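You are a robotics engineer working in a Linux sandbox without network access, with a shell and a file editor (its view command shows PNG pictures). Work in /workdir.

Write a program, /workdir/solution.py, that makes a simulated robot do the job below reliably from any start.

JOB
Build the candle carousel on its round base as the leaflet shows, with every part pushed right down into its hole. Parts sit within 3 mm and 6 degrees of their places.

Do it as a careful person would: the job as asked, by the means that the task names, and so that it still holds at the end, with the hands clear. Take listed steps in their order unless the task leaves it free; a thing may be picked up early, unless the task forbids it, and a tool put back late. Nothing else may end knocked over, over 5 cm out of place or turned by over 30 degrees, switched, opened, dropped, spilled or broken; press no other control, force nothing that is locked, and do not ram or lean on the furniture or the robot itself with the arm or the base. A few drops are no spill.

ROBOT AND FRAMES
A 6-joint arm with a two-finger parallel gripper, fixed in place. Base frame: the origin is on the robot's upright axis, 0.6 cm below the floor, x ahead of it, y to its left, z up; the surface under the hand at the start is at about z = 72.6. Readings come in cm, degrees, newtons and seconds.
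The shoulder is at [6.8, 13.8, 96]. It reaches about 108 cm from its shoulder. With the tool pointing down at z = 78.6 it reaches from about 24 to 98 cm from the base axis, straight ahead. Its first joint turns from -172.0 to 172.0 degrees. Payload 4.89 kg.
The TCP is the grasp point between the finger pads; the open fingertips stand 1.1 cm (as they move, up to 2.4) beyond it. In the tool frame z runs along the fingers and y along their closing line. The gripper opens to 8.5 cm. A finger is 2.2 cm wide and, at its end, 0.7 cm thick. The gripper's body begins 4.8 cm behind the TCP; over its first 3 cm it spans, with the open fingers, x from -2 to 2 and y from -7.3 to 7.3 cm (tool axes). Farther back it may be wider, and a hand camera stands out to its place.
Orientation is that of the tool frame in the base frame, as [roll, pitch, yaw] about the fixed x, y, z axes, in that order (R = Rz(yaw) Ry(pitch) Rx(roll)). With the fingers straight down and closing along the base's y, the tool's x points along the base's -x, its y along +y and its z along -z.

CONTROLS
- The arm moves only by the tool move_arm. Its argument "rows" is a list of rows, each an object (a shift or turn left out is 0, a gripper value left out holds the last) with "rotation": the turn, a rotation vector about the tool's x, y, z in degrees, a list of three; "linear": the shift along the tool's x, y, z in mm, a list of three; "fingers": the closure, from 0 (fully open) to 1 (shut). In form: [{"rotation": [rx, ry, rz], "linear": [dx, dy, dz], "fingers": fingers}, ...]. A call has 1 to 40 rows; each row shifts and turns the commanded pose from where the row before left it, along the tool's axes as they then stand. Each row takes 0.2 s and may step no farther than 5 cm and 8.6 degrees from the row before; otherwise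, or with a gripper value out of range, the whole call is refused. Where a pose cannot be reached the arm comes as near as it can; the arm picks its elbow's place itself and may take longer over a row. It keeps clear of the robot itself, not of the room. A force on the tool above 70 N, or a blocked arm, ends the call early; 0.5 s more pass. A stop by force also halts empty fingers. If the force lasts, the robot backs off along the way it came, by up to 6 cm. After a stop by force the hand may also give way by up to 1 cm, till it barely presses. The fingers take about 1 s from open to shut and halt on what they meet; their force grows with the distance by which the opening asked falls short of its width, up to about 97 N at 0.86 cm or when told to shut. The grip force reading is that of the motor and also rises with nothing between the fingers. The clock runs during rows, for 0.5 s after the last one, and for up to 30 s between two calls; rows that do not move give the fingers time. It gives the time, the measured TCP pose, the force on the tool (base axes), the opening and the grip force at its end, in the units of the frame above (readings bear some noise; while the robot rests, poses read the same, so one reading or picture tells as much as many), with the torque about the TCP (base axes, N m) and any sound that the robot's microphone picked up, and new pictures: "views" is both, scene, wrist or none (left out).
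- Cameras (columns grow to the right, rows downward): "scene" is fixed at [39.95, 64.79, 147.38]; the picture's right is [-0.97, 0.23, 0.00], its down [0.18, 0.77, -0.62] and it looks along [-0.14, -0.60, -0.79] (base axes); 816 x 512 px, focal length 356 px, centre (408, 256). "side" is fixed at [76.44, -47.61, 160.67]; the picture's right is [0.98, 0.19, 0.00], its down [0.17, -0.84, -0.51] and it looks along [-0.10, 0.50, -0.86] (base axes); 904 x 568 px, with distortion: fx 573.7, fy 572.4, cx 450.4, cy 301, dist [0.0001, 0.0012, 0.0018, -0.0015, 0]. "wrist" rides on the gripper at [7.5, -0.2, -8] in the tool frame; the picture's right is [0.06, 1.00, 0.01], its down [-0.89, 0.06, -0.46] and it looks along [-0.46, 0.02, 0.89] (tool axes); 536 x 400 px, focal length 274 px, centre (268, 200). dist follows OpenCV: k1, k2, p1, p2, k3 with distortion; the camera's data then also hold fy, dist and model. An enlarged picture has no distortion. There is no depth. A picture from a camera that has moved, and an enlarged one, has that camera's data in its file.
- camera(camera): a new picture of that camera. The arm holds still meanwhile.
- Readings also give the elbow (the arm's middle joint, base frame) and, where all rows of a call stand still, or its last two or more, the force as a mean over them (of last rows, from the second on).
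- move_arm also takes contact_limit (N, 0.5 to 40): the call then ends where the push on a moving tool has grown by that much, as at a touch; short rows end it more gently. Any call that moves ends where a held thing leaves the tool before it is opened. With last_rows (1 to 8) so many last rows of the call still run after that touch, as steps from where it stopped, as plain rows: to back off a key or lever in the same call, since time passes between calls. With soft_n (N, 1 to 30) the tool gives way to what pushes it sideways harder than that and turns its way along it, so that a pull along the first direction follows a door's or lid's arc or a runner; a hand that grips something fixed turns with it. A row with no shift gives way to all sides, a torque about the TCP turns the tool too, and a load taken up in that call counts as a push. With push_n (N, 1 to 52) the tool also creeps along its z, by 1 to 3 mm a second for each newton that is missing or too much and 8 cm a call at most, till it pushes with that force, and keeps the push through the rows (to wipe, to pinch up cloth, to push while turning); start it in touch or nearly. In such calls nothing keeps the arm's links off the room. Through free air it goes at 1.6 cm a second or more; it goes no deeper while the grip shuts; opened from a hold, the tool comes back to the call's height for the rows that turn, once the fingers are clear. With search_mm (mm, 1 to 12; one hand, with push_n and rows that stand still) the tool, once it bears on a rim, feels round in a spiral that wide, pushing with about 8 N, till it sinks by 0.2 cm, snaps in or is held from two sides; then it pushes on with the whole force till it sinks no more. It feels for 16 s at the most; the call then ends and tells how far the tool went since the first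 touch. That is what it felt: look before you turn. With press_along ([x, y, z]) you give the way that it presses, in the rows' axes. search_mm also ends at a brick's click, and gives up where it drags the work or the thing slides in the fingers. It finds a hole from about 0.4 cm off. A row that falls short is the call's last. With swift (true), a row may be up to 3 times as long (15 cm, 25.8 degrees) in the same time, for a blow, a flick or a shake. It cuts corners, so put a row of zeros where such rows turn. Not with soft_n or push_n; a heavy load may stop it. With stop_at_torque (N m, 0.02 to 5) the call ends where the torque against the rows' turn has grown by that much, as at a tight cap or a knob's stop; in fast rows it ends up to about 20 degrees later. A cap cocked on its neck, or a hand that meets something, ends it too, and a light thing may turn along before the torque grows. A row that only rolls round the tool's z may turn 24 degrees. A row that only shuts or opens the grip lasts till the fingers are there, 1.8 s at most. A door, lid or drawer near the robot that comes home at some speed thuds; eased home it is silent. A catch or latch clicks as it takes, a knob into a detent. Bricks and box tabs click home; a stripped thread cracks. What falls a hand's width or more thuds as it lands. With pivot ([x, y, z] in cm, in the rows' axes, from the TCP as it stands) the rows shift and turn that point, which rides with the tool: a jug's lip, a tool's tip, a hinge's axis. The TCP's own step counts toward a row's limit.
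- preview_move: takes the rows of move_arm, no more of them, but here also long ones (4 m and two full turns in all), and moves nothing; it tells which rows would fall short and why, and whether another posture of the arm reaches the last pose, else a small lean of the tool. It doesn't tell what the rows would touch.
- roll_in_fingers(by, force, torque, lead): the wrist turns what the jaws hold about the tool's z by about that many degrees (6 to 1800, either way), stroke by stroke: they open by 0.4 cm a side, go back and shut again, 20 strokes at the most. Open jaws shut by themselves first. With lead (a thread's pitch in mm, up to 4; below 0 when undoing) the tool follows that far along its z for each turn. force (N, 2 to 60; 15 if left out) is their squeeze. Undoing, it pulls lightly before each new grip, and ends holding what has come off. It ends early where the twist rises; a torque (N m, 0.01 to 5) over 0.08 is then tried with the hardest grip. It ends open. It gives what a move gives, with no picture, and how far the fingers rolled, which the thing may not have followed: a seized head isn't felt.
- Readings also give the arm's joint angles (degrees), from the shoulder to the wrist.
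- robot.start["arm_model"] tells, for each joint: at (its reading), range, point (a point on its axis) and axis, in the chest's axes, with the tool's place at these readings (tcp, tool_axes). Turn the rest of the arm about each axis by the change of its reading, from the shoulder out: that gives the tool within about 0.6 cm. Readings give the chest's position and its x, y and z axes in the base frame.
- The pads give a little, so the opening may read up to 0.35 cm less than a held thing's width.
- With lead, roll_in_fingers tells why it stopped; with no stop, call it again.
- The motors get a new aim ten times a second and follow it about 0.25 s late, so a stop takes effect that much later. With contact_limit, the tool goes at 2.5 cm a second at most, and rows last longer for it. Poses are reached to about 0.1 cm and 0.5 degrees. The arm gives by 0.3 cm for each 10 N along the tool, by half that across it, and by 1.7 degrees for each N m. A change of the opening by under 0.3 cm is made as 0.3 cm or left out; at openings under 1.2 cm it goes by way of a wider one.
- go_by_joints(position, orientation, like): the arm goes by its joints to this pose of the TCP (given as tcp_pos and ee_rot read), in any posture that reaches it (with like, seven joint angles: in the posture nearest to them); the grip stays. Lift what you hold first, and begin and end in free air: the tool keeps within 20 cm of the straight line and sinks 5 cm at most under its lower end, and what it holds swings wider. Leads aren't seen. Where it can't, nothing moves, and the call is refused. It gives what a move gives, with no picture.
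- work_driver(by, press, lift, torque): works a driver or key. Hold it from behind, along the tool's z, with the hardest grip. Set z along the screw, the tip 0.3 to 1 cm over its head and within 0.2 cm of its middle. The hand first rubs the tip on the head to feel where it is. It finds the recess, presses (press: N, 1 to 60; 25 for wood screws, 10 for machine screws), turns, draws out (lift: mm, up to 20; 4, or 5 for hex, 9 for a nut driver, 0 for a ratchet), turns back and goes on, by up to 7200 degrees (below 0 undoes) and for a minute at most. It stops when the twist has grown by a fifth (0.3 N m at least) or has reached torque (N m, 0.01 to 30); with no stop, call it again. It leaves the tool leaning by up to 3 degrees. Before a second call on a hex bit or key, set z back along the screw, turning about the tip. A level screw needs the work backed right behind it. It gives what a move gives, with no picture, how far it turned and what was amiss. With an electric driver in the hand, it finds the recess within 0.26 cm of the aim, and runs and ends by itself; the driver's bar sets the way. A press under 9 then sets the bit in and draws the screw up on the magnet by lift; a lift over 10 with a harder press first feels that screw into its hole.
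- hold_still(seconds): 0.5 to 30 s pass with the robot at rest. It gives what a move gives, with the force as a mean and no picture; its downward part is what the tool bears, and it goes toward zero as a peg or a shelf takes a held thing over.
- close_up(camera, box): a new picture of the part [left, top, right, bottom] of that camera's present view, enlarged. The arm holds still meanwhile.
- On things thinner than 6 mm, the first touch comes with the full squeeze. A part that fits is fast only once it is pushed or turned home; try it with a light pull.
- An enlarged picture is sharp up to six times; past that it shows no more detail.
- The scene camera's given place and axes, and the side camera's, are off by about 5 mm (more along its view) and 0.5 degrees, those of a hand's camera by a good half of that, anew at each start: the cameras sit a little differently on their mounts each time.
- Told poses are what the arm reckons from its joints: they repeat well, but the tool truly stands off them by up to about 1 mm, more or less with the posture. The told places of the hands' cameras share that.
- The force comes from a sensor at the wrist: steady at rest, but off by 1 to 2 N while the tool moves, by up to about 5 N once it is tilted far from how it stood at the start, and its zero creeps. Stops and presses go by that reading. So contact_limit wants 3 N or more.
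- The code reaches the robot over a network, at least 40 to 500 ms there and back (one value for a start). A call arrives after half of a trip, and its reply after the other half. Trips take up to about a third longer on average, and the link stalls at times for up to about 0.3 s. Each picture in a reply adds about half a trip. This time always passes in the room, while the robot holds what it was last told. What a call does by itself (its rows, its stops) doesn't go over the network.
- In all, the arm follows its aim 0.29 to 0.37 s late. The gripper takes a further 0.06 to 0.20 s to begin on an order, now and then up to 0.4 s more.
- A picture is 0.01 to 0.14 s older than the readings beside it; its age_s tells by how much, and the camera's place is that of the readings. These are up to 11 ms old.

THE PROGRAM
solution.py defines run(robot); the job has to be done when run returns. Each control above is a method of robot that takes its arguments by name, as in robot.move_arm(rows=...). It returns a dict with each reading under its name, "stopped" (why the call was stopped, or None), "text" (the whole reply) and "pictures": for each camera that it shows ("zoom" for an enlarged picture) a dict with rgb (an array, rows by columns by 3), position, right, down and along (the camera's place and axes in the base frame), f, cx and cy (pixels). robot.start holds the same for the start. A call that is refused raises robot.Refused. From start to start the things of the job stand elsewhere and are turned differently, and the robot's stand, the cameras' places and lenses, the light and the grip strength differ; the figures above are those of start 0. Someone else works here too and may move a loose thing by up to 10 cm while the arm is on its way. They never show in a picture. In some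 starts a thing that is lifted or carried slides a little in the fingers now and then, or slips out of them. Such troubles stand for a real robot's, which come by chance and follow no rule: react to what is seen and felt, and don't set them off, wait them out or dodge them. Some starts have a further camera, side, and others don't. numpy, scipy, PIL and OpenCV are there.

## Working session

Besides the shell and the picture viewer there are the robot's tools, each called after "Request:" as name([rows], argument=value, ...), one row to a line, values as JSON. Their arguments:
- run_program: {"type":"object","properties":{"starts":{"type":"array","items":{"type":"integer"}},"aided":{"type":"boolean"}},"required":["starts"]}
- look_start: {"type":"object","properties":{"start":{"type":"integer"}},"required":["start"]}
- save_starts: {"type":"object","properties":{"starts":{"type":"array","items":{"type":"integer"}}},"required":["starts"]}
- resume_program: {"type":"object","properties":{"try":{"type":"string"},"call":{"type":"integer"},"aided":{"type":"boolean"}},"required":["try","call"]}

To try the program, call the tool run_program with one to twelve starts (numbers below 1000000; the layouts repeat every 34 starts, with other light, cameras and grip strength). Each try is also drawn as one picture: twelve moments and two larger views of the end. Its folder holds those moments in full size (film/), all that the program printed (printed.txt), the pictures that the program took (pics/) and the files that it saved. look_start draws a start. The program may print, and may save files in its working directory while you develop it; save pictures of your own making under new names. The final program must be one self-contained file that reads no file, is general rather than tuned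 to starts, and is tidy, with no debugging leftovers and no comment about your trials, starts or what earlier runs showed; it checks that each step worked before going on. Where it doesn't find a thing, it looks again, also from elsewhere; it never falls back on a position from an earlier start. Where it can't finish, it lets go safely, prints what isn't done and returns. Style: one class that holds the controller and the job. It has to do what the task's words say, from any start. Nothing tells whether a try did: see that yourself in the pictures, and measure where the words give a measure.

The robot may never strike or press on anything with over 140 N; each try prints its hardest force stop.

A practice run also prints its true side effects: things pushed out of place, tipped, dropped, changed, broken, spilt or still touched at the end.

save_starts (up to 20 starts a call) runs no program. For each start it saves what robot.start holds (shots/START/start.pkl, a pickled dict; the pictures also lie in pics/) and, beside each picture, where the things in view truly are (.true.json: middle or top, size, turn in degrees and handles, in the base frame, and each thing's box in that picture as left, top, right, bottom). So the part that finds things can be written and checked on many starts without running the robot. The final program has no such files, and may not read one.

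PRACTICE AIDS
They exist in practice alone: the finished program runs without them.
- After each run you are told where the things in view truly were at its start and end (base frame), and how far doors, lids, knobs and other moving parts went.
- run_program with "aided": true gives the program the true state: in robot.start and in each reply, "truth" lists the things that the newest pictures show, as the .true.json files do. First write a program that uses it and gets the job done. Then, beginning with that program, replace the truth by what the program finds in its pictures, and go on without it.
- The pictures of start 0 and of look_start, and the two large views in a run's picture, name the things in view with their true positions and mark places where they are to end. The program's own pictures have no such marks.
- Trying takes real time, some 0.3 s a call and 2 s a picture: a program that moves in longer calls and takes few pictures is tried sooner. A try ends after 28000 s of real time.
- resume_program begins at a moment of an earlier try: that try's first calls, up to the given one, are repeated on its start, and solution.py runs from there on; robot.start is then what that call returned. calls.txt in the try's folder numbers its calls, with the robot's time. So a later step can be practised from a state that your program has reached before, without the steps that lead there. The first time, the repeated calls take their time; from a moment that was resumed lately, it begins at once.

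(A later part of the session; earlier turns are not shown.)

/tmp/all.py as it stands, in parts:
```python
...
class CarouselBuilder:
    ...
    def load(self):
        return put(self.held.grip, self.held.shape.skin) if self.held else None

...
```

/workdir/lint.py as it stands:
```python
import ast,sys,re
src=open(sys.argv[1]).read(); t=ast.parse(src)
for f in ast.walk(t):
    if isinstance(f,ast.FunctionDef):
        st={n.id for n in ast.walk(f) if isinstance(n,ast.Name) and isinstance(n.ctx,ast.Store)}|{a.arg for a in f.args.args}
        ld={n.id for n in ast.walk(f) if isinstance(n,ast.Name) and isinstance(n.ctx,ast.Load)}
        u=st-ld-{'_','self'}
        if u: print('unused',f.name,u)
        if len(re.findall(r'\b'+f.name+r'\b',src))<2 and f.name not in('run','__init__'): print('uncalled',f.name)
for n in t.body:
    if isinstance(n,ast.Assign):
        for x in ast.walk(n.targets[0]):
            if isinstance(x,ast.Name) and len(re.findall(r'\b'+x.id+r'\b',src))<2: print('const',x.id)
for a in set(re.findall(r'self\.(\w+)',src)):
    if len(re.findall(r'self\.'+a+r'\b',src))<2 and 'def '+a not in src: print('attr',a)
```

```bash
cd /workdir && rm -rf /tmp/src_064 && cp -r src /tmp/src_064 && cat mkfinal.py && python3 mkfinal.py && python3 lint.py solution.py; awk 'length>120' solution.py; wc solution.py; head -30 solution.py; grep -nE "LOG|DBG|MARK|truth|open\(|pickle" solution.py; cp solution.py /tmp/final_064.py
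```

```text
import glob,re,sys
out=[]
for f in sorted(glob.glob('/workdir/src/[a-y]_*.py')):
    out+=[l for l in open(f) if not re.match(r'\s*(LOG\(|MARK\(|DBG and)',l)]
s=''.join(out)+'\n\ndef run(robot):\n    CarouselBuilder(robot).build()\n'
assert not re.search(r'\b(LOG|MARK|DBG|_S)\b',s)
open(sys.argv[1] if len(sys.argv)>1 else '/workdir/solution.py','w').write(s)
  2049  13751 112385 solution.py
"""Builds the candle carousel: turntable, trees, pillars, cross, candles, hub and vanes, in the leaflet's order.

Every thing is a small solid model. Its pose comes from fitting the model's edges to hand-camera pictures, and
grips and ways are chosen by their clearance in the same models. Lengths are in cm, poses are 4 x 4 matrices.
"""
from functools import lru_cache
from itertools import product
from types import SimpleNamespace as Record

import cv2
import numpy as np
from scipy import ndimage
from scipy.spatial.transform import Rotation

X, Y, Z = np.eye(3)


# ---------------------------------------------------------------- poses

def unit(v):
    return v / np.maximum(np.linalg.norm(v, axis=-1, keepdims=True), 1e-12)


def pose(rotation=np.eye(3), place=(0, 0, 0)):
    rotation, place = np.asarray(rotation), np.asarray(place)
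    out = np.zeros(np.broadcast_shapes(rotation.shape[:-2], place.shape[:-1]) + (4, 4))
    out[..., :3, :3], out[..., :3, 3], out[..., 3, 3] = rotation, place, 1
    return out
```

Request:
run_program(starts=[8058,8061,8075,8081,8083,8085,8087,8089,8090,8091])

```text
start 8058: the program ran to its end; ended at 1309 s after 669 calls; force stops 0; side effects: none; picture: runs/064_start8058/film.png
truly, at the start (base frame, cm): carousel turntable middle [87.0, -4.5, 83.5], turned -84.0 degrees; small turned tree middle [57.7, -10.7, 76.4], turned -114.0 degrees; small turned tree middle [51.7, -7.4, 75.5], turned -85.0 degrees; small turned tree middle [59.4, 20.6, 76.4], turned 138.0 degrees; turned pillar middle [87.1, -14.4, 81.5], turned -59.0 degrees; turned pillar middle [92.3, -11.2, 81.5], turned 90.0 degrees; turned pillar middle [89.9, -18.9, 81.5], turned -59.0 degrees; turned pillar middle [95.1, -15.8, 81.5], turned 125.0 degrees; carousel cross middle [72.3, -22.8, 73.9], turned 36.0 degrees; thin candle middle [48.7, 10.1, 77.3], turned 103.0 degrees; thin candle middle [53.2, 12.9, 77.3], turned -16.0 degrees; thin candle middle [64.7, 22.5, 77.3], turned 4.0 degrees; thin candle middle [70.9, 23.7, 77.3], turned 76.0 degrees; vane hub middle [63.9, -10.9, 75.5], turned 132.0 degrees; wooden vane middle [41.1, 14.1, 74.1], turned -75.0 degrees; wooden vane middle [37.3, 27.9, 74.4], turned 157.0 degrees
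truly, at the end (base frame, cm): carousel turntable middle [69.7, 4.6, 84.0], turned -57.0 degrees; small turned tree middle [69.6, 7.7, 78.6], turned -87.0 degrees; small turned tree middle [67.1, 2.9, 78.6], turned 77.0 degrees; small turned tree middle [72.5, 3.2, 78.6], turned -29.0 degrees; turned pillar middle [63.3, 6.1, 81.5], turned -31.0 degrees; turned pillar middle [71.3, 11.0, 81.5], turned -120.0 degrees; turned pillar middle [68.2, -1.8, 81.5], turned -164.0 degrees; turned pillar middle [76.1, 3.1, 81.5], turned 172.0 degrees; carousel cross middle [69.8, 4.6, 88.0], turned 76.0 degrees; thin candle middle [65.2, 12.0, 79.1], turned -158.0 degrees; thin candle middle [74.3, -2.8, 79.1], turned -23.0 degrees; thin candle middle [77.1, 9.1, 79.1], turned 91.0 degrees; thin candle middle [62.4, 0.0, 79.1], turned -142.0 degrees; vane hub middle [69.7, 4.6, 94.0], turned 122.0 degrees; wooden vane middle [73.0, -0.5, 94.6], turned -58.0 degrees; wooden vane middle [63.6, 4.3, 94.5], turned -178.0 degrees
The carousel is built.

start 8061: the program ran to its end; ended at 1216 s after 672 calls; force stops 0; side effects: none; picture: runs/064_start8061/film.png
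truly, at the start (base frame, cm): carousel turntable middle [81.5, 31.2, 83.3], turned 10.0 degrees; small turned tree middle [47.4, 26.2, 77.5], turned -165.0 degrees; small turned tree middle [58.7, 20.9, 76.6], turned -89.0 degrees; small turned tree middle [44.3, 22.3, 75.8], turned -130.0 degrees; turned pillar middle [84.3, 22.1, 81.4], turned -41.0 degrees; turned pillar middle [88.2, 26.5, 81.4], turned -137.0 degrees; turned pillar middle [88.1, 18.8, 81.4], turned 23.0 degrees; turned pillar middle [92.0, 23.1, 81.4], turned 122.0 degrees; carousel cross middle [75.6, 11.5, 74.2], turned 34.0 degrees; thin candle middle [41.3, 35.7, 77.5], turned 46.0 degrees; thin candle middle [46.9, 34.8, 77.5], turned -114.0 degrees; thin candle middle [57.2, 46.8, 77.5], turned 38.0 degrees; thin candle middle [57.0, 54.2, 77.5], turned 167.0 degrees; vane hub middle [55.9, 12.9, 75.4], turned -137.0 degrees; wooden vane middle [33.9, 39.8, 75.8], turned 139.0 degrees; wooden vane middle [37.4, 43.9, 75.8], turned 139.0 degrees
truly, at the end (base frame, cm): carousel turntable middle [63.1, 34.5, 83.9], turned 78.0 degrees; small turned tree middle [66.0, 33.9, 78.7], turned -121.0 degrees; small turned tree middle [62.2, 37.3, 78.7], turned 149.0 degrees; small turned tree middle [61.1, 32.3, 78.7], turned 6.0 degrees; turned pillar middle [63.4, 28.3, 81.4], turned -12.0 degrees; turned pillar middle [56.8, 34.1, 81.4], turned -118.0 degrees; turned pillar middle [69.3, 34.9, 81.4], turned 51.0 degrees; turned pillar middle [62.7, 40.8, 81.4], turned -120.0 degrees; carousel cross middle [63.1, 34.6, 87.7], turned 94.0 degrees; thin candle middle [69.3, 29.0, 79.1], turned 52.0 degrees; thin candle middle [56.8, 40.0, 79.1], turned -103.0 degrees; thin candle middle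 [68.6, 40.7, 79.1], turned -63.0 degrees; thin candle middle [57.6, 28.3, 79.1], turned -160.0 degrees; vane hub middle [63.0, 34.5, 93.4], turned -103.0 degrees; wooden vane middle [64.4, 40.2, 93.9], turned 77.0 degrees; wooden vane middle [61.7, 28.9, 93.9], turned -103.0 degrees
The carousel is built.

start 8075: the program ran to its end; ended at 1712 s after 996 calls; force stops 0; side effects: none; picture: runs/064_start8075/film.png
truly, at the start (base frame, cm): carousel turntable middle [97.8, 18.1, 75.1], turned -27.0 degrees; small turned tree middle [33.5, 24.9, 75.4], turned -14.0 degrees; small turned tree middle [46.1, 18.2, 76.3], turned 62.0 degrees; small turned tree middle [57.4, 10.5, 75.1], turned 143.0 degrees; turned pillar middle [82.9, 2.7, 81.2], turned 54.0 degrees; turned pillar middle [87.7, 6.2, 81.2], turned -38.0 degrees; turned pillar middle [85.9, -1.5, 81.2], turned -57.0 degrees; turned pillar middle [91.6, -0.1, 81.2], turned 152.0 degrees; carousel cross middle [69.3, -6.2, 73.9], turned 94.0 degrees; thin candle middle [43.0, 25.6, 77.2], turned 34.0 degrees; thin candle middle [50.0, 25.0, 77.2], turned -61.0 degrees; thin candle middle [59.9, 35.3, 77.2], turned 95.0 degrees; thin candle middle [65.2, 36.5, 77.2], turned 131.0 degrees; vane hub middle [59.2, 0.1, 75.4], turned -26.0 degrees; wooden vane middle [36.6, 31.4, 75.5], turned 126.0 degrees; wooden vane middle [41.0, 34.6, 75.5], turned 126.0 degrees
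truly, at the end (base frame, cm): carousel turntable middle [64.2, 19.7, 83.7], turned 58.0 degrees; small turned tree middle [61.5, 18.3, 78.5], turned 133.0 degrees; small turned tree middle [66.7, 18.1, 78.5], turned 89.0 degrees; small turned tree middle [64.3, 22.7, 78.5], turned 102.0 degrees; turned pillar middle [70.5, 18.6, 81.2], turned -12.0 degrees; turned pillar middle [65.2, 26.0, 81.2], turned -40.0 degrees; turned pillar middle [63.2, 13.4, 81.2], turned 176.0 degrees; turned pillar middle [57.9, 20.7, 81.2], turned 161.0 degrees; carousel cross middle [64.2, 19.7, 87.6], turned 81.0 degrees; thin candle middle [57.3, 14.7, 78.9], turned -38.0 degrees; thin candle middle [59.3, 26.5, 78.9], turned -51.0 degrees; thin candle middle [69.2, 12.8, 78.9], turned -179.0 degrees; thin candle middle [71.0, 24.7, 78.9], turned 60.0 degrees; vane hub middle [64.2, 19.7, 93.4], turned -3.0 degrees; wooden vane middle [61.0, 14.7, 94.0], turned -123.0 degrees; wooden vane middle [66.8, 14.4, 94.0], turned -63.0 degrees
the turntable slipped out of the fingers
the vane isn't seen in the fingers
the vane isn't seen in the fingers
the vane slipped out of the fingers
The carousel is built.

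start 8081: the program ran to its end; ended at 1229 s after 701 calls; force stops 0; side effects: none; picture: runs/064_start8081/film.png
truly, at the start (base frame, cm): carousel turntable middle [79.6, 45.3, 81.8], turned -95.0 degrees; small turned tree middle [37.3, 42.5, 74.9], turned -111.0 degrees; small turned tree middle [40.6, 68.9, 74.9], turned -82.0 degrees; small turned tree middle [46.9, 35.8, 74.9], turned 31.0 degrees; turned pillar middle [82.7, 36.1, 79.9], turned -40.0 degrees; turned pillar middle [86.6, 40.6, 79.9], turned -103.0 degrees; turned pillar middle [86.7, 32.7, 79.9], turned 82.0 degrees; turned pillar middle [90.6, 37.3, 79.9], turned 127.0 degrees; carousel cross middle [73.5, 26.1, 72.5], turned -178.0 degrees; thin candle middle [39.4, 46.9, 75.8], turned -147.0 degrees; thin candle middle [42.8, 50.9, 75.8], turned -109.0 degrees; thin candle middle [52.5, 62.4, 75.8], turned 113.0 degrees; thin candle middle [55.9, 66.4, 75.8], turned 73.0 degrees; vane hub middle [59.2, 27.1, 74.0], turned -91.0 degrees; wooden vane middle [24.7, 53.1, 72.4], turned 10.0 degrees; wooden vane middle [34.1, 57.3, 74.1], turned 140.0 degrees
truly, at the end (base frame, cm): carousel turntable middle [60.7, 48.2, 82.4], turned -40.0 degrees; small turned tree middle [63.6, 47.7, 77.1], turned -56.0 degrees; small turned tree middle [59.6, 51.1, 77.1], turned 170.0 degrees; small turned tree middle [58.7, 46.0, 77.1], turned -175.0 degrees; turned pillar middle [60.1, 54.7, 79.9], turned -32.0 degrees; turned pillar middle [67.1, 48.8, 79.9], turned -176.0 degrees; turned pillar middle [54.3, 47.7, 79.9], turned 81.0 degrees; turned pillar middle [61.2, 41.9, 79.9], turned -38.0 degrees; carousel cross middle [60.7, 48.3, 86.3], turned -176.0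 degrees; thin candle middle [54.2, 53.7, 77.5], turned 34.0 degrees; thin candle middle [67.2, 42.8, 77.5], turned -116.0 degrees; thin candle middle [66.2, 54.8, 77.5], turned -104.0 degrees; thin candle middle [55.1, 41.8, 77.5], turned 77.0 degrees; vane hub middle [60.6, 48.3, 92.2], turned -98.0 degrees; wooden vane middle [59.8, 42.4, 92.7], turned -98.0 degrees; wooden vane middle [61.4, 54.2, 92.6], turned 82.0 degrees
The carousel is built.

start 8083: the program ran to its end; ended at 1288 s after 712 calls; force stops 0; side effects: none; picture: runs/064_start8083/film.png
truly, at the start (base frame, cm): carousel turntable middle [91.2, 29.0, 83.1], turned -109.0 degrees; small turned tree middle [42.1, 35.5, 75.2], turned 29.0 degrees; small turned tree middle [60.7, 40.3, 76.1], turned 2.0 degrees; small turned tree middle [59.1, 21.9, 76.1], turned 3.0 degrees; turned pillar middle [93.1, 19.3, 81.1], turned -68.0 degrees; turned pillar middle [97.6, 23.4, 81.1], turned -95.0 degrees; turned pillar middle [96.7, 15.4, 81.1], turned -108.0 degrees; turned pillar middle [101.1, 19.5, 81.1], turned 137.0 degrees; carousel cross middle [80.8, 7.7, 73.6], turned 158.0 degrees; thin candle middle [50.3, 38.5, 77.0], turned -115.0 degrees; thin candle middle [54.8, 39.6, 77.0], turned 174.0 degrees; thin candle middle [66.2, 49.9, 77.0], turned -22.0 degrees; thin candle middle [70.7, 51.2, 77.0], turned -122.0 degrees; vane hub middle [68.9, 17.3, 75.2], turned 24.0 degrees; wooden vane middle [33.7, 47.5, 74.4], turned -38.0 degrees; wooden vane middle [46.9, 47.2, 75.3], turned 132.0 degrees
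truly, at the end (base frame, cm): carousel turntable middle [72.5, 34.6, 83.7], turned -168.0 degrees; small turned tree middle [70.2, 32.5, 78.3], turned -56.0 degrees; small turned tree middle [71.8, 37.6, 78.3], turned -47.0 degrees; small turned tree middle [75.5, 33.6, 78.3], turned 106.0 degrees; turned pillar middle [72.8, 41.2, 81.1], turned 50.0 degrees; turned pillar middle [65.9, 35.0, 81.1], turned -140.0 degrees; turned pillar middle [79.1, 34.3, 81.1], turned -71.0 degrees; turned pillar middle [72.1, 28.1, 81.1], turned -163.0 degrees; carousel cross middle [72.5, 34.6, 87.7], turned 177.0 degrees; thin candle middle [78.3, 28.2, 78.7], turned -95.0 degrees; thin candle middle [66.0, 28.7, 78.7], turned 132.0 degrees; thin candle middle [66.6, 41.0, 78.7], turned -16.0 degrees; thin candle middle [78.9, 40.4, 78.7], turned -115.0 degrees; vane hub middle [72.4, 34.6, 93.7], turned 11.0 degrees; wooden vane middle [70.4, 28.9, 94.1], turned -109.0 degrees; wooden vane middle [68.5, 39.2, 94.2], turned 131.0 degrees
The carousel is built.

start 8085: the program ran to its end; ended at 3018 s after 1148 calls; force stops 0; side effects: none; picture: runs/064_start8085/film.png
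truly, at the start (base frame, cm): carousel turntable middle [80.2, 13.1, 83.8], turned -14.0 degrees; small turned tree middle [51.9, 33.8, 76.5], turned -58.0 degrees; small turned tree middle [53.7, 5.9, 76.5], turned 32.0 degrees; small turned tree middle [44.8, 5.8, 75.6], turned 67.0 degrees; turned pillar middle [81.2, 2.9, 81.8], turned 110.0 degrees; turned pillar middle [86.3, 6.6, 81.8], turned -146.0 degrees; turned pillar middle [84.5, -1.5, 81.8], turned -1.0 degrees; turned pillar middle [89.5, 2.2, 81.8], turned -122.0 degrees; carousel cross middle [66.9, -8.1, 74.0], turned 38.0 degrees; thin candle middle [39.5, 24.6, 77.5], turned 179.0 degrees; thin candle middle [43.9, 27.9, 77.5], turned -11.0 degrees; thin candle middle [56.8, 37.4, 77.5], turned 29.0 degrees; thin candle middle [62.6, 38.2, 77.5], turned -47.0 degrees; vane hub middle [34.3, 23.0, 75.6], turned -75.0 degrees; wooden vane middle [28.7, 29.7, 73.7], turned 91.0 degrees; wooden vane middle [42.7, 40.0, 74.2], turned 50.0 degrees
truly, at the end (base frame, cm): carousel turntable middle [61.5, 20.8, 84.4], turned -55.0 degrees; small turned tree middle [55.3, 24.6, 76.2], turned -58.0 degrees; small turned tree middle [64.5, 19.5, 78.8], turned 51.0 degrees; small turned tree middle [58.9, 19.0, 78.8], turned -123.0 degrees; turned pillar middle [68.2, 19.8, 81.8], turned 109.0 degrees; turned pillar middle [54.8, 21.8, 81.8], turned -133.0 degrees; turned pillar middle [62.6, 27.5, 81.8], turned 158.0 degrees; turned pillar middle [60.5, 14.1, 81.8], turned -82.0 degrees; carousel cross middle [61.5, 20.8, 88.6], turned 81.0 degrees; thin candle middle [66.9, 13.6, 79.3], turned 144.0 degrees; thin candle middle [54.3, 15.4, 79.3], turned -79.0 degrees; thin candle middle [56.2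, 28.0, 79.3], turned 44.0 degrees; thin candle middle [68.8, 26.2, 79.3], turned -91.0 degrees; vane hub middle [61.5, 20.8, 94.7], turned -54.0 degrees; wooden vane middle [28.7, 29.8, 73.7], turned 91.0 degrees; wooden vane middle [42.7, 40.0, 74.2], turned 50.0 degrees
the arm didn't arrive (None)
the vane isn't seen in its hole
no tree can be taken
a tree is missing
Not done: 1 x tree not put in, 6 x vane not put in

start 8087: the program ran to its end; ended at 1335 s after 763 calls; force stops 0; side effects: none; picture: runs/064_start8087/film.png
truly, at the start (base frame, cm): carousel turntable middle [84.6, 12.9, 82.8], turned -143.0 degrees; small turned tree middle [50.8, 4.8, 73.0], turned -53.0 degrees; small turned tree middle [41.2, 20.1, 74.9], turned -166.0 degrees; small turned tree middle [56.0, 34.1, 75.8], turned -105.0 degrees; turned pillar middle [84.9, 3.0, 80.8], turned -57.0 degrees; turned pillar middle [90.1, 6.3, 80.8], turned -69.0 degrees; turned pillar middle [87.8, -1.5, 80.8], turned 118.0 degrees; turned pillar middle [93.0, 1.8, 80.8], turned -3.0 degrees; carousel cross middle [69.9, -6.5, 73.3], turned -148.0 degrees; thin candle middle [45.7, 26.6, 76.7], turned -19.0 degrees; thin candle middle [50.2, 29.5, 76.7], turned 166.0 degrees; thin candle middle [63.2, 37.9, 76.7], turned -49.0 degrees; thin candle middle [67.7, 40.8, 76.7], turned 176.0 degrees; vane hub middle [58.9, 1.3, 74.8], turned 76.0 degrees; wooden vane middle [30.1, 38.0, 73.1], turned -37.0 degrees; wooden vane middle [43.7, 38.4, 75.0], turned 123.0 degrees
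truly, at the end (base frame, cm): carousel turntable middle [67.0, 21.6, 83.4], turned -178.0 degrees; small turned tree middle [64.3, 20.0, 78.0], turned 78.0 degrees; small turned tree middle [69.7, 20.1, 78.0], turned 70.0 degrees; small turned tree middle [66.8, 24.7, 78.0], turned -110.0 degrees; turned pillar middle [68.3, 28.1, 80.8], turned -46.0 degrees; turned pillar middle [73.4, 20.2, 80.8], turned -138.0 degrees; turned pillar middle [60.5, 23.0, 80.8], turned 136.0 degrees; turned pillar middle [65.5, 15.1, 80.8], turned 49.0 degrees; carousel cross middle [67.0, 21.6, 87.4], turned -102.0 degrees; thin candle middle [59.6, 16.8, 78.4], turned 116.0 degrees; thin candle middle [71.7, 14.2, 78.4], turned -156.0 degrees; thin candle middle [74.3, 26.3, 78.4], turned -153.0 degrees; thin candle middle [62.2, 28.9, 78.4], turned 142.0 degrees; vane hub middle [66.9, 21.6, 93.5], turned -179.0 degrees; wooden vane middle [73.0, 21.7, 94.0], turned 1.0 degrees; wooden vane middle [63.8, 26.8, 94.0], turned 121.0 degrees
the hub isn't where it was
The carousel is built.

start 8089: the program ran to its end; ended at 1703 s after 844 calls; force stops 0; side effects: none; picture: runs/064_start8089/film.png
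truly, at the start (base frame, cm): carousel turntable middle [79.9, 36.3, 82.6], turned 141.0 degrees; small turned tree middle [43.7, 30.0, 75.6], turned -38.0 degrees; small turned tree middle [45.2, 21.0, 72.7], turned -31.0 degrees; small turned tree middle [39.4, 26.6, 74.4], turned -86.0 degrees; turned pillar middle [83.6, 26.8, 80.5], turned 162.0 degrees; turned pillar middle [87.4, 31.7, 80.5], turned -89.0 degrees; turned pillar middle [87.9, 23.4, 80.5], turned 150.0 degrees; turned pillar middle [91.7, 28.4, 80.5], turned -157.0 degrees; carousel cross middle [73.7, 15.6, 72.8], turned -87.0 degrees; thin candle middle [37.6, 36.4, 76.2], turned -107.0 degrees; thin candle middle [41.0, 40.7, 76.2], turned 89.0 degrees; thin candle middle [48.6, 51.7, 76.2], turned 118.0 degrees; thin candle middle [54.1, 57.6, 76.2], turned 143.0 degrees; vane hub middle [60.1, 17.4, 74.4], turned -85.0 degrees; wooden vane middle [27.9, 38.5, 72.5], turned -119.0 degrees; wooden vane middle [23.3, 47.7, 73.7], turned 146.0 degrees
truly, at the end (base frame, cm): carousel turntable middle [59.8, 38.7, 83.2], turned -152.0 degrees; small turned tree middle [58.4, 41.6, 77.6], turned -24.0 degrees; small turned tree middle [58.2, 36.0, 77.6], turned -156.0 degrees; small turned tree middle [63.0, 38.6, 77.6], turned -173.0 degrees; turned pillar middle [66.6, 39.6, 80.5], turned 97.0 degrees; turned pillar middle [59.0, 45.5, 80.5], turned -104.0 degrees; turned pillar middle [60.7, 32.0, 80.5], turned -9.0 degrees; turned pillar middle [53.1, 37.9, 80.5], turned -173.0 degrees; carousel cross middle [59.9, 38.7, 87.3], turned -82.0 degrees; thin candle middle [54.4, 31.7, 78.0], turned -33.0 degrees; thin candle middle [66.9, 33.3, 78.0], turned 146.0 degrees; thin candle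 middle [65.3, 45.8, 78.0], turned 84.0 degrees; thin candle middle [52.8, 44.2, 78.0], turned 121.0 degrees; vane hub middle [59.9, 38.7, 93.5], turned -93.0 degrees; wooden vane middle [54.3, 35.9, 94.0], turned -153.0 degrees; wooden vane middle [65.1, 35.3, 94.0], turned -33.0 degrees
the vane slipped out of the fingers
The carousel is built.

start 8090: the program ran to its end; ended at 1536 s after 763 calls; force stops 0; side effects: none; picture: runs/064_start8090/film.png
truly, at the start (base frame, cm): carousel turntable middle [92.1, 24.6, 83.5], turned 89.0 degrees; small turned tree middle [64.6, 6.7, 75.6], turned -131.0 degrees; small turned tree middle [61.6, 20.7, 76.5], turned 179.0 degrees; small turned tree middle [66.0, 16.4, 76.5], turned 56.0 degrees; turned pillar middle [94.8, 15.0, 81.6], turned -20.0 degrees; turned pillar middle [99.0, 19.4, 81.6], turned -43.0 degrees; turned pillar middle [98.6, 11.4, 81.6], turned 120.0 degrees; turned pillar middle [104.4, 14.0, 81.6], turned -76.0 degrees; carousel cross middle [84.4, 3.6, 74.0], turned 61.0 degrees; thin candle middle [51.3, 28.7, 77.4], turned 151.0 degrees; thin candle middle [54.2, 35.2, 77.4], turned 167.0 degrees; thin candle middle [65.6, 43.7, 77.4], turned -145.0 degrees; thin candle middle [68.0, 49.4, 77.4], turned 155.0 degrees; vane hub middle [71.0, 7.1, 75.6], turned -80.0 degrees; wooden vane middle [42.6, 27.9, 73.6], turned -50.0 degrees; wooden vane middle [46.6, 39.6, 75.7], turned 137.0 degrees
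truly, at the end (base frame, cm): carousel turntable middle [73.1, 28.8, 84.1], turned 76.0 degrees; small turned tree middle [70.9, 26.5, 78.7], turned -128.0 degrees; small turned tree middle [72.2, 31.8, 78.7], turned -127.0 degrees; small turned tree middle [76.1, 28.1, 78.7], turned -13.0 degrees; turned pillar middle [72.9, 35.4, 81.6], turned -22.0 degrees; turned pillar middle [79.7, 29.0, 81.6], turned 24.0 degrees; turned pillar middle [66.4, 28.6, 81.6], turned 89.0 degrees; turned pillar middle [73.2, 22.2, 81.6], turned -27.0 degrees; carousel cross middle [73.1, 28.9, 88.1], turned 92.0 degrees; thin candle middle [67.1, 22.5, 79.2], turned 124.0 degrees; thin candle middle [66.8, 34.8, 79.2], turned 5.0 degrees; thin candle middle [79.0, 35.1, 79.2], turned 129.0 degrees; thin candle middle [79.4, 22.9, 79.2], turned 152.0 degrees; vane hub middle [73.1, 28.8, 94.1], turned -41.0 degrees; wooden vane middle [71.9, 22.8, 94.6], turned -101.0 degrees; wooden vane middle [77.6, 24.7, 94.6], turned -41.0 degrees
the fingers didn't get the vane
The carousel is built.

start 8091: the program ran to its end; ended at 1274 s after 755 calls; force stops 0; side effects: none; picture: runs/064_start8091/film.png
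truly, at the start (base frame, cm): carousel turntable middle [78.6, 42.3, 83.5], turned -33.0 degrees; small turned tree middle [40.7, 48.3, 76.6], turned 19.0 degrees; small turned tree middle [39.9, 32.4, 76.6], turned 70.0 degrees; small turned tree middle [53.1, 22.3, 75.7], turned 23.0 degrees; turned pillar middle [82.8, 33.6, 81.5], turned 117.0 degrees; turned pillar middle [86.1, 38.6, 81.5], turned -50.0 degrees; turned pillar middle [87.2, 30.8, 81.5], turned -126.0 degrees; turned pillar middle [90.4, 35.8, 81.5], turned 13.0 degrees; carousel cross middle [73.7, 19.7, 74.2], turned 85.0 degrees; thin candle middle [38.6, 38.8, 77.5], turned 13.0 degrees; thin candle middle [41.4, 43.2, 77.5], turned 33.0 degrees; thin candle middle [48.3, 53.7, 77.5], turned 135.0 degrees; thin candle middle [52.4, 60.2, 77.5], turned -68.0 degrees; vane hub middle [44.8, 28.8, 75.7], turned 0.0 degrees; wooden vane middle [29.0, 43.8, 75.8], turned 147.0 degrees; wooden vane middle [32.0, 48.4, 75.8], turned 147.0 degrees
truly, at the end (base frame, cm): carousel turntable middle [59.3, 42.8, 84.0], turned -31.0 degrees; small turned tree middle [57.8, 40.2, 78.8], turned 88.0 degrees; small turned tree middle [57.9, 45.5, 78.8], turned 48.0 degrees; small turned tree middle [62.4, 42.8, 78.8], turned 117.0 degrees; turned pillar middle [58.0, 49.1, 81.5], turned 117.0 degrees; turned pillar middle [53.1, 41.4, 81.5], turned 12.0 degrees; turned pillar middle [65.7, 44.2, 81.5], turned -84.0 degrees; turned pillar middle [60.7, 36.5, 81.5], turned 75.0 degrees; carousel cross middle [59.3, 42.8, 88.0], turned 103.0 degrees; thin candle middle [66.5, 38.3, 79.2], turned 36.0 degrees; thin candle middle [52.2, 47.4, 79.2], turned -55.0 degrees; thin candle middle [63.9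, 50.0, 79.2], turned 117.0 degrees; thin candle middle [54.8, 35.7, 79.2], turned -68.0 degrees; vane hub middle [59.4, 42.8, 93.8], turned 28.0 degrees; wooden vane middle [59.6, 48.8, 94.3], turned 88.0 degrees; wooden vane middle [64.4, 39.7, 94.3], turned -32.0 degrees
the pillar slipped out of the fingers
The carousel is built.
```

```bash
cd /workdir && cat /tmp/endsheet.py sheet.py; python3 /tmp/endsheet.py v/e.png runs/064_start8058 runs/064_start8061 runs/064_start8075 runs/064_start8081 runs/064_start8083 runs/064_start8085 runs/064_start8087 runs/064_start8089 runs/064_start8090 runs/064_start8091; ls runs/064_start8085/pics | wc -l; ls runs/064_start8085/pics | tail -4; cat runs/064_start8085/pics/$(ls runs/064_start8085/pics | grep json | tail -1)
```

```text
import sys,glob,os
from PIL import Image, ImageDraw
dirs=sys.argv[2:]
W=480;H=360;N=3
sheet=Image.new('RGB',(W*N,H*len(dirs)))
for r,d in enumerate(dirs):
    fs=sorted(glob.glob(d+'/pics/*.png'),key=lambda p:int(os.path.basename(p).split('_')[0]))[-N:]
    for c,f in enumerate(fs):
        im=Image.open(f).convert('RGB'); im.thumbnail((W,H))
        ImageDraw.Draw(im).text((3,3),d[-4:]+' '+os.path.basename(f),fill=(255,255,0))
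        sheet.paste(im,(c*W,r*H))
sheet.save(sys.argv[1])
import sys,glob,os
from PIL import Image, ImageDraw
out,d,*nums=sys.argv[1:]
W=520;H=390;N=3
sheet=Image.new('RGB',(W*N,H*((len(nums)+N-1)//N)))
for i,n in enumerate(nums):
    f=glob.glob(d+'/pics/%03d_*.png'%int(n))[0]
    im=Image.open(f).convert('RGB'); im=im.resize((W,H))
    im=im.point(lambda v:int(255*(v/255)**0.7))
    ImageDraw.Draw(im).text((3,3),os.path.basename(f),fill=(255,255,0))
    sheet.paste(im,((i%N)*W,(i//N)*H))
sheet.save(out)
580
985_zoom.json
985_zoom.png
988_zoom.json
988_zoom.png
{"position": [66.54, 32.99, 100.09], "right": [0.6859, -0.7248, -0.0652], "down": [-0.5148, -0.5466, 0.6604], "along": [-0.5142, -0.4195, -0.7481], "f": 389.0, "cx": 266.1, "cy": 296.9, "age_s": 0.056}
```

View /workdir/v/e.png

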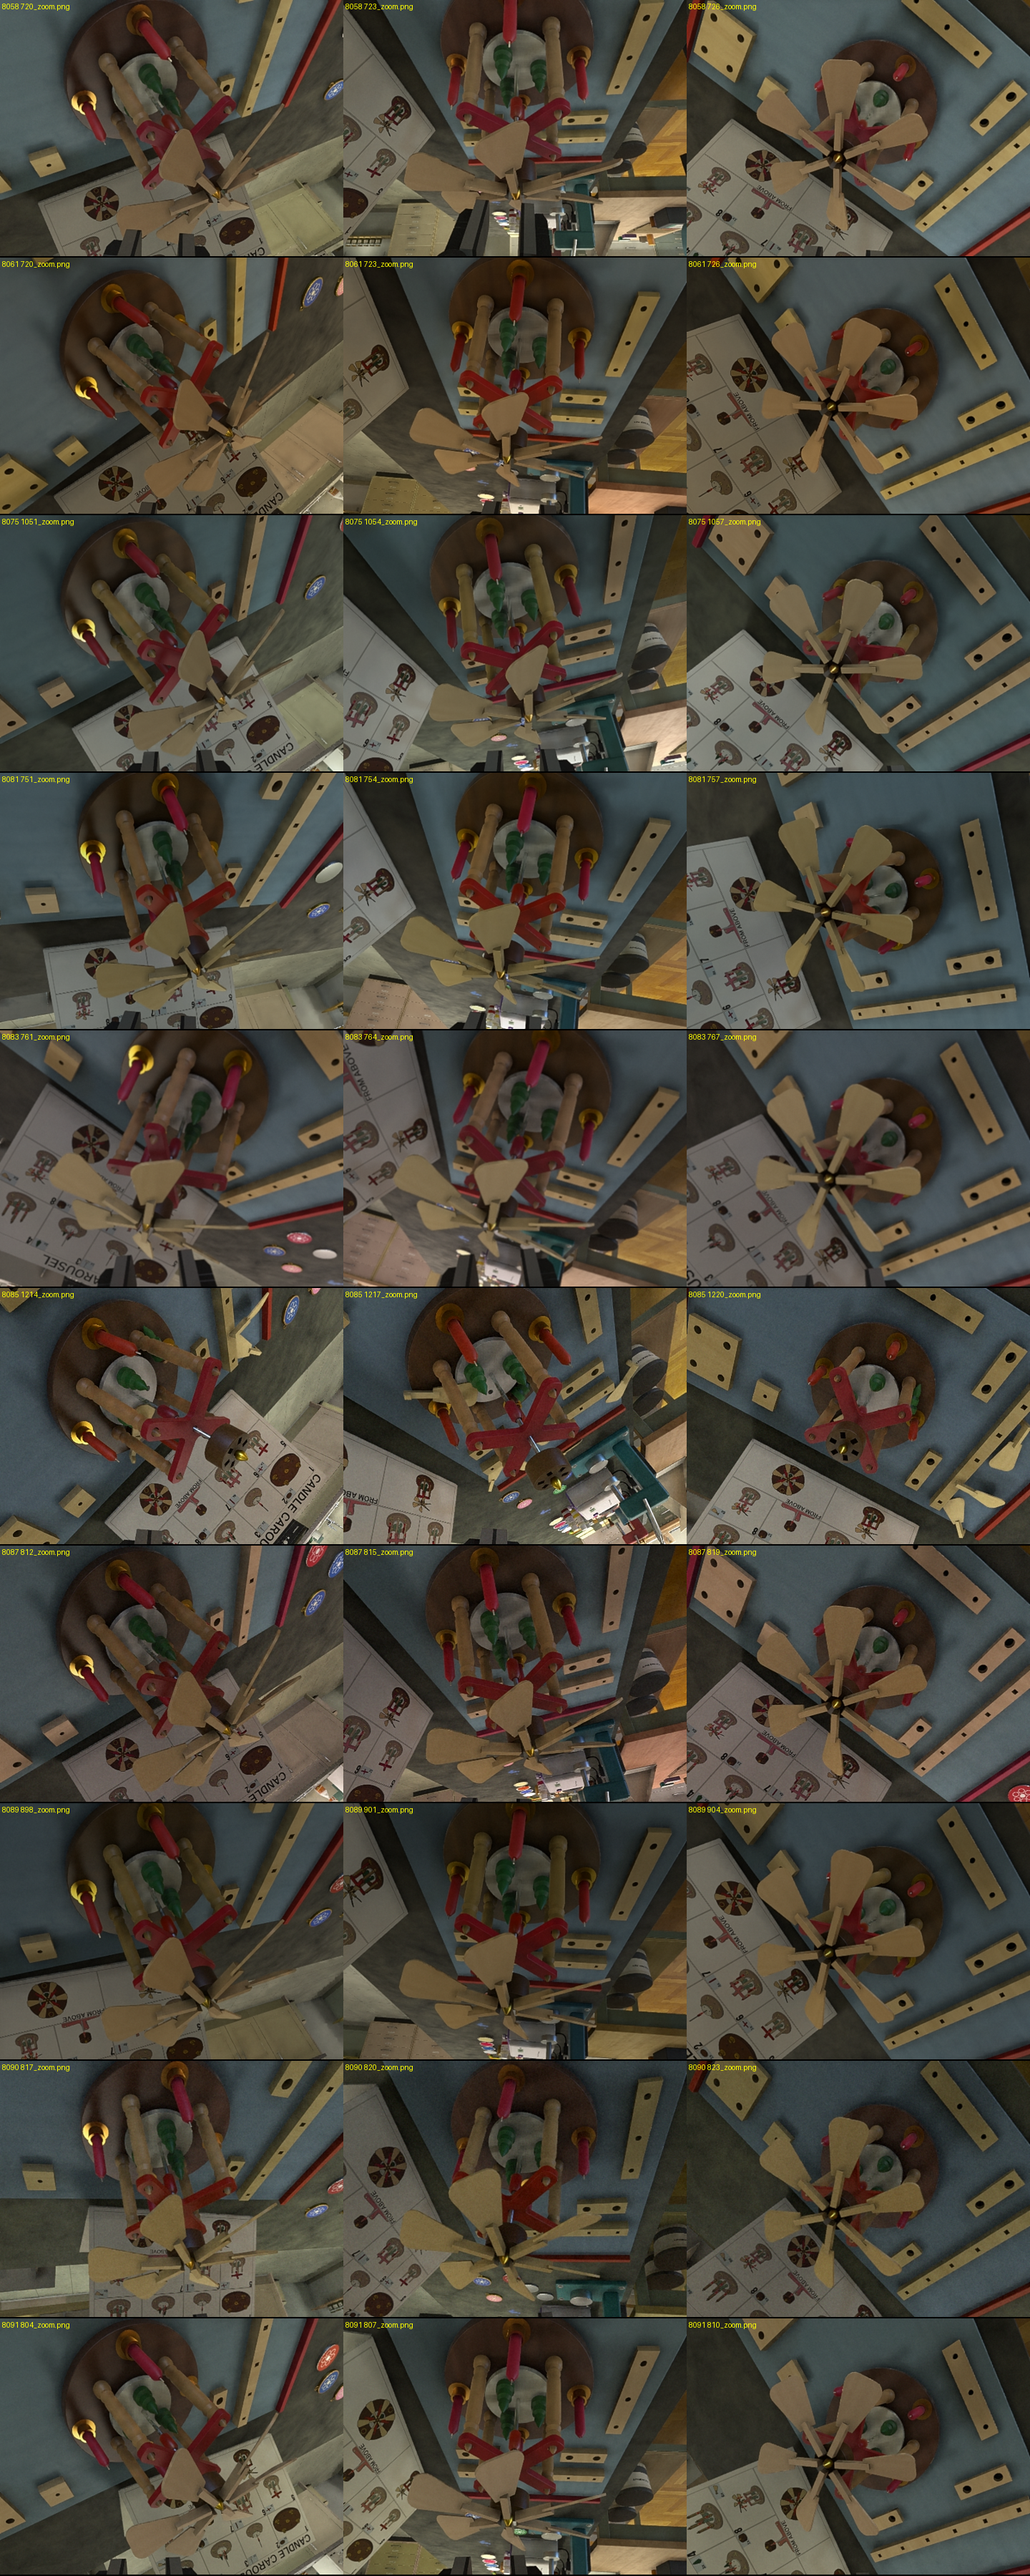

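```bash
cd /workdir && cat > /tmp/pl.py <<'E'
import sys,glob,json,os
d=sys.argv[1]; a,b=map(int,sys.argv[2:4])
for f in sorted(glob.glob(d+'/pics/*.json'),key=lambda p:int(os.path.basename(p).split('_')[0])):
    n=int(os.path.basename(f).split('_')[0])
    if a<=n<=b:
        j=json.load(open(f)); print(n,[round(x) for x in j['position']],round(j['f']),end=' | ')
E
python3 /tmp/pl.py runs/064_start8085 470 760
```

```text
483 [71, 2, 93] 650 | 487 [46, 18, 93] 774 | 492 [46, 19, 90] 518 | 496 [47, 10, 92] 536 | 498 [47, 10, 91] 471 | 507 [46, 10, 95] 651 | 510 [43, 42, 106] 428 | 513 [34, 15, 106] 428 | 516 [48, -4, 106] 429 | 519 [76, -3, 106] 428 | 524 [32, 16, 90] 713 | 529 [32, 16, 87] 556 | 532 [62, 13, 107] 557 | 534 [59, 13, 106] 408 | 543 [62, 14, 109] 610 | 547 [43, 42, 107] 429 | 550 [34, 15, 107] 428 | 553 [48, -4, 107] 429 | 556 [76, -3, 107] 428 | 560 [69, 48, 90] 543 | 566 [67, 47, 87] 443 | 568 [67, 47, 89] 430 | 575 [64, 12, 108] 420 | 577 [63, 12, 107] 355 | 592 [66, 8, 108] 457 | 595 [84, -19, 108] 403 | 599 [91, -11, 106] 346 | 602 [92, 1, 110] 346 | 605 [77, -20, 109] 373 | 608 [81, 7, 109] 373 | 611 [93, -1, 111] 374 | 614 [71, 1, 109] 373 | 617 [44, 5, 109] 374 | 620 [55, 30, 109] 373 | 623 [53, -3, 109] 374 | 626 [84, 23, 112] 372 | 629 [54, 24, 109] 372 | 632 [67, 56, 112] 373 | 635 [58, 34, 109] 373 | 638 [39, 47, 111] 374 | 642 [40, 54, 109] 372 | 645 [22, 24, 109] 374 | 648 [52, 32, 109] 373 | 651 [43, 42, 107] 429 | 654 [34, 15, 107] 428 | 657 [48, -4, 107] 429 | 660 [76, -3, 107] 426 | 664 [85, -19, 108] 403 | 668 [91, -11, 106] 346 | 671 [92, 1, 110] 345 | 674 [83, -11, 109] 373 | 677 [72, 12, 109] 374 | 680 [95, 9, 106] 322 | 683 [80, -6, 109] 373 | 686 [44, -6, 109] 372 | 689 [44, 29, 109] 374 | 692 [63, 2, 109] 374 | 695 [83, 34, 112]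 373 | 698 [62, 16, 109] 373 | 701 [61, 66, 104] 322 | 704 [68, 38, 109] 373 | 707 [36, 43, 109] 374 | 714 [40, 42, 113] 374 | 717 [31, 17, 109] 372 | 720 [54, 43, 109] 372 | 723 [49, 43, 111] 428 | 726 [34, 15, 107] 428 | 729 [48, -4, 107] 429 | 732 [76, -3, 107] 427 | 743 [47, 36, 100] 388 | 746 [44, 17, 100] 388 | 749 [63, 14, 100] 388 | 752 [66, 33, 100] 388 | 
```

```bash
cd /workdir && python3 sheet.py v/a.png runs/064_start8085 543 553 560 566 568 575 577 592 657; grep -n "" runs/064_start8085/calls.txt | sed -n 505,562p | awk '{printf "%s %s %s | ", $1,$2,$4}'
```

```text
505:505 1069.1 preview_move | 506:506 1075.0 move_arm | 507:507 1075.4 close_up | 508:508 1078.7 move_arm | 509:509 1081.0 move_arm | 510:510 1084.5 move_arm | 511:511 1087.2 move_arm | 512:512 1089.3 move_arm | 513:513 1089.8 close_up | 514:514 1092.7 move_arm | 515:515 1093.2 close_up | 516:516 1094.6 preview_move | 517:517 1101.8 move_arm | 518:518 1104.1 move_arm | 519:519 1104.5 preview_move | 520:520 1121.4 move_arm | 521:521 1121.8 close_up | 522:522 1124.2 move_arm | 523:523 1124.6 close_up | 524:524 1126.8 move_arm | 525:525 1128.2 move_arm | 526:526 1129.7 move_arm | 527:527 1132.5 move_arm | 528:528 1134.8 move_arm | 529:529 1136.9 move_arm | 530:530 1139.0 move_arm | 531:531 1141.2 move_arm | 532:532 1143.3 move_arm | 533:533 1145.4 move_arm | 534:534 1147.5 move_arm | 535:535 1149.3 move_arm | 536:536 1151.0 move_arm | 537:537 1154.3 move_arm | 538:538 1154.8 close_up | 539:539 1155.5 preview_move | 540:540 1159.2 move_arm | 541:541 1159.6 close_up | 542:542 1160.3 preview_move | 543:543 1163.0 move_arm | 544:544 1163.4 close_up | 545:545 1164.0 preview_move | 546:546 1166.6 move_arm | 547:547 1167.1 close_up | 548:548 1167.8 preview_move | 549:549 1170.4 move_arm | 550:550 1170.8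 close_up | 551:551 1171.5 preview_move | 552:552 1174.5 move_arm | 553:553 1174.9 close_up | 554:554 1175.6 preview_move | 555:555 1178.1 move_arm | 556:556 1178.5 close_up | 557:557 1179.3 preview_move | 558:558 1182.3 move_arm | 559:559 1182.7 close_up | 560:560 1183.4 preview_move | 561:561 1186.2 move_arm | 562:562 1186.6 close_up | 
```

View /workdir/v/a.png

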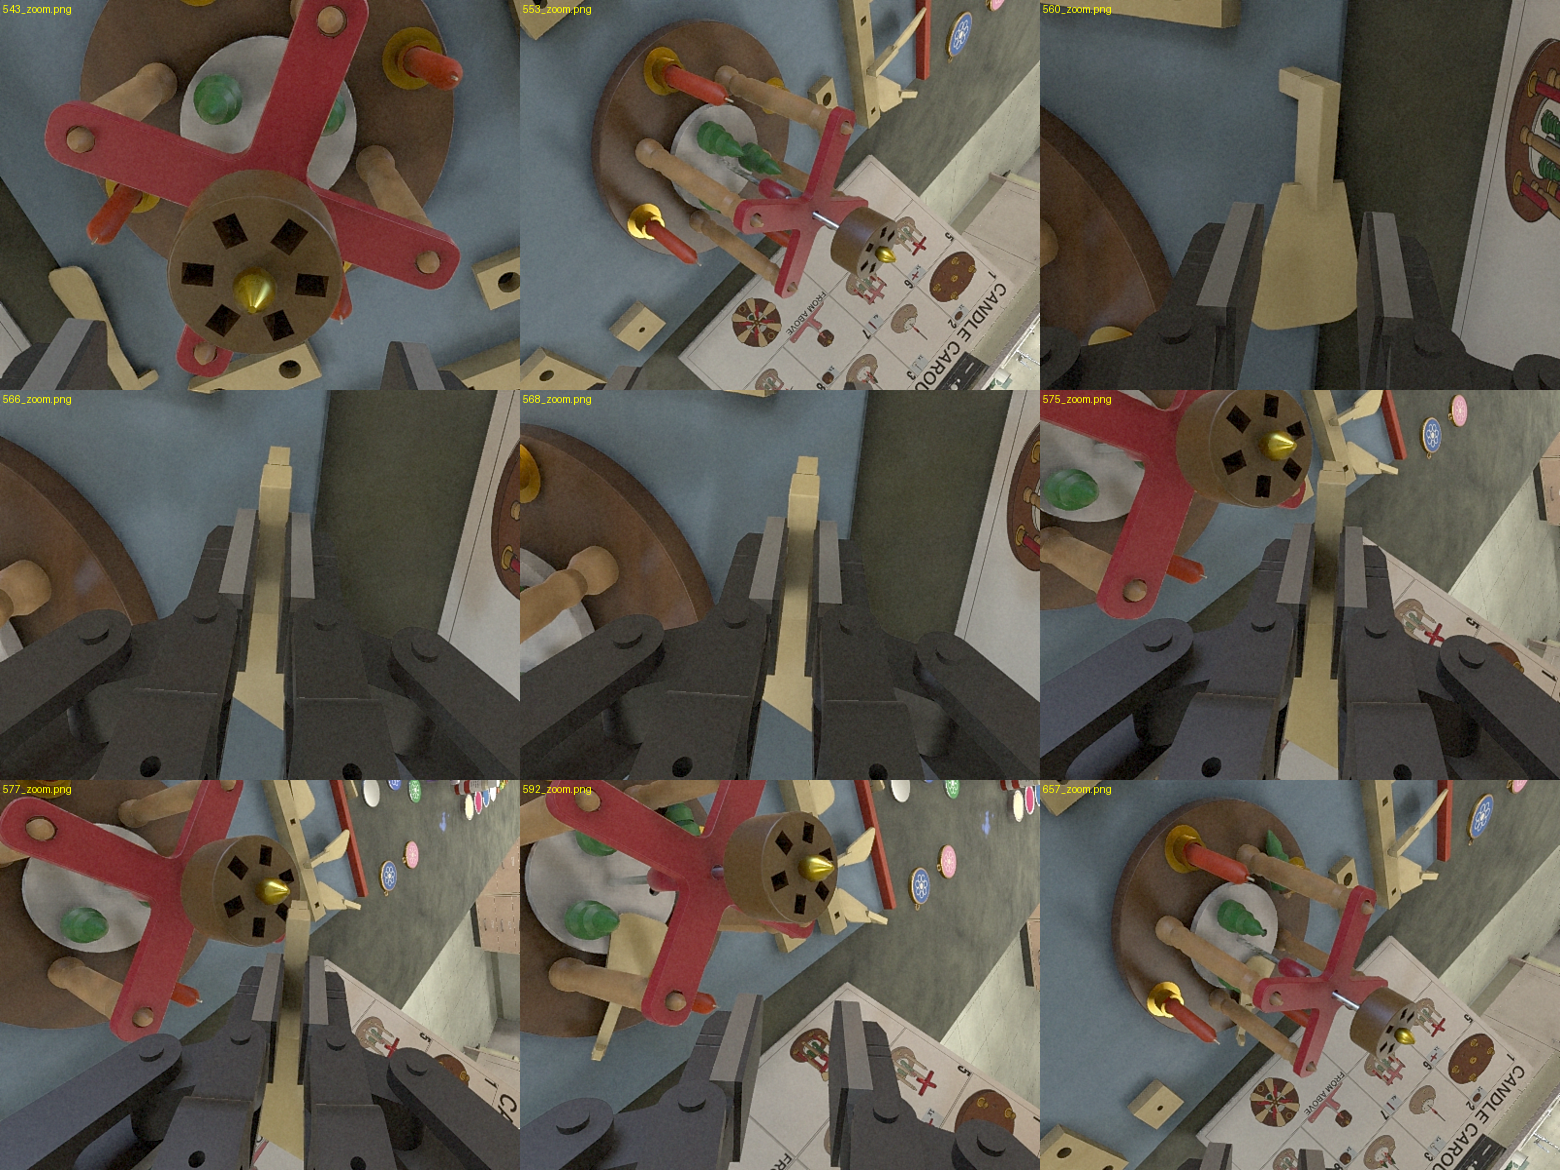

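Request:
save_starts(starts=[8085])

```text
shots/8085: start.pkl, pics/000_scene.true.json, pics/000_wrist.true.json, pics/000_side.true.json
```

```bash
cd /workdir && cat dry.py | head -60; cat multi.py mk.sh; ls runs/064_start8085/pics | head -8; python3 /tmp/pl.py runs/064_start8085 0 90
```

```text
# kinematic dry run of the planner
from ev import *
L=pickle.load(open('/tmp/L.pkl','rb'))
class Dry(CarouselBuilder):
    def take(s,plan):
        s.plan_=plan; s.held=plan.part; p=plan.part; p.pose=plan.tool@shift(-plan.aside*Y)@inv(plan.grip.tool); p.width=plan.grip.width
        sq=plan.grip.square and plan.grip.skew<50; p.grip=inv(plan.grip.square.tool if sq else plan.grip.tool); s.tool=shift(3*Z)@plan.tool; s.gap=p.width
        s.out.append('%s%.0f'%(p.kind[:2],plan.cost)+('@%s'%put(inv(s.tray.pose),p.pose[:3,3])[:2].round() if plan.cost>8 or not s.ready else ''))
        return sq or not plan.grip.skew
    def travel(s,tool):
        return next(routes(s.others(),s.tool,tool,s.gap,s.load()),None) is not None
    def insert(s):
        g=s.free_seats(s.held.kind); i=s.carry(g)
        if i is None: s.out.append('NOWAY'); return False
        s.held.seat=g.seats[i]; s.held.pose=g.poses[i]; s.held=None; return True
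    def lay_down(s,places):
        i=s.carry(places)
        if i is None: raise RuntimeError('no lay')
        p=s.held; s.held=None; s.out.append('lay')
        if p.kind=='vane':
            T=places.poses[i]; m=put(T,p.shape.middle); R=turn(Z,np.degrees(np.arctan2(T[1,0],T[0,0])))@turn(Y,9)@turn(X,-31)
            pts=put(R,p.shape.skin); p.pose=shift([*(m-put(R,p.shape.middle))[:2],s.tray.pose[2,3]-pts[:,2].min()])@R
        else: p.pose=places.poses[places.rests[i]]
    def drag(s,parts):
        raise RuntimeError('DRAG %s'%[put(inv(s.tray.pose),p.pose[:3,3]).round(1) for p in parts])
def dry(run,call=None):
    b=builder(run,call); b.__class__=Dry; b.out=[]; b.unsure=b.ready=False; t0=time.time(); n=0
    try:
        while n<34 and b.step():
            n+=1
            if b.ready and t0: b.out.append('(%.0fs)'%(time.time()-t0)); t0=0
    except RuntimeError as e: b.out.append(str(e))
    return ' '.join(b.out)+' '+str(b.due())
if __name__=='__main__':
    for a in sys.argv[1:]:
        run=a if '_' in a else (L.get(int(a)) or [None])[-1]
        if run: print(a,run,dry(run),flush=True)
import sys
print('_STATES =',repr([open(f,'rb').read() for f in sys.argv[1:]]))
print('''def RESUME(robot):
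    at = next(t['centre'] for t in robot.camera(camera='scene')['truth'] if 'hub' in t['name'])
    return min(_STATES, key=lambda s: min(np.linalg.norm(p['pose'][:2, 3] - at[:2]) for p in pickle.loads(s)['parts'] if p['kind'] == 'hub'))
STOP = lambda b, kind: kind == 'candle' and not b.unsure and not any(p.pushes < (5 if p.proud > 0.3 else 3) and b.amiss(p) for p in b.seated()) or _S.calls > 420
def EXP(b):
    b.inspect(); b.unsure = len(b.parts) < 20; b.ready = True; b.build()''')
#!/bin/bash
# mk.sh [state file]
cd /workdir; cat src/[a-y]_*.py dev_run.py > solution.py
if [ -n "$1" ]; then python3 -c "print('RESUME =',repr(open('$1','rb').read()))" >> solution.py; fi
000_scene.json
000_scene.png
000_side.json
000_side.png
000_wrist.json
000_wrist.png
001_wrist.json
001_wrist.png
0 [44, 23, 106] 255 | 0 [5, -50, 148] 290 | 0 [73, -57, 133] 594 | 1 [44, 23, 106] 255 | 6 [44, 23, 121] 255 | 9 [56, 7, 118] 310 | 13 [46, 20, 118] 311 | 17 [84, -18, 108] 398 | 20 [92, -13, 110] 398 | 24 [93, 1, 115] 396 | 28 [56, -19, 109] 369 | 31 [85, -12, 109] 370 | 35 [80, -8, 109] 369 | 39 [70, 22, 109] 369 | 42 [60, 20, 109] 370 | 46 [69, 15, 109] 369 | 49 [35, 8, 109] 369 | 53 [76, 10, 109] 370 | 57 [57, 45, 109] 369 | 61 [72, 41, 109] 370 | 64 [40, 43, 109] 370 | 68 [51, 67, 109] 369 | 72 [55, 38, 109] 369 | 76 [30, 44, 111] 370 | 80 [36, 21, 109] 369 | 84 [53, 33, 106] 524 | 88 [50, 13, 106] 525 | 
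```

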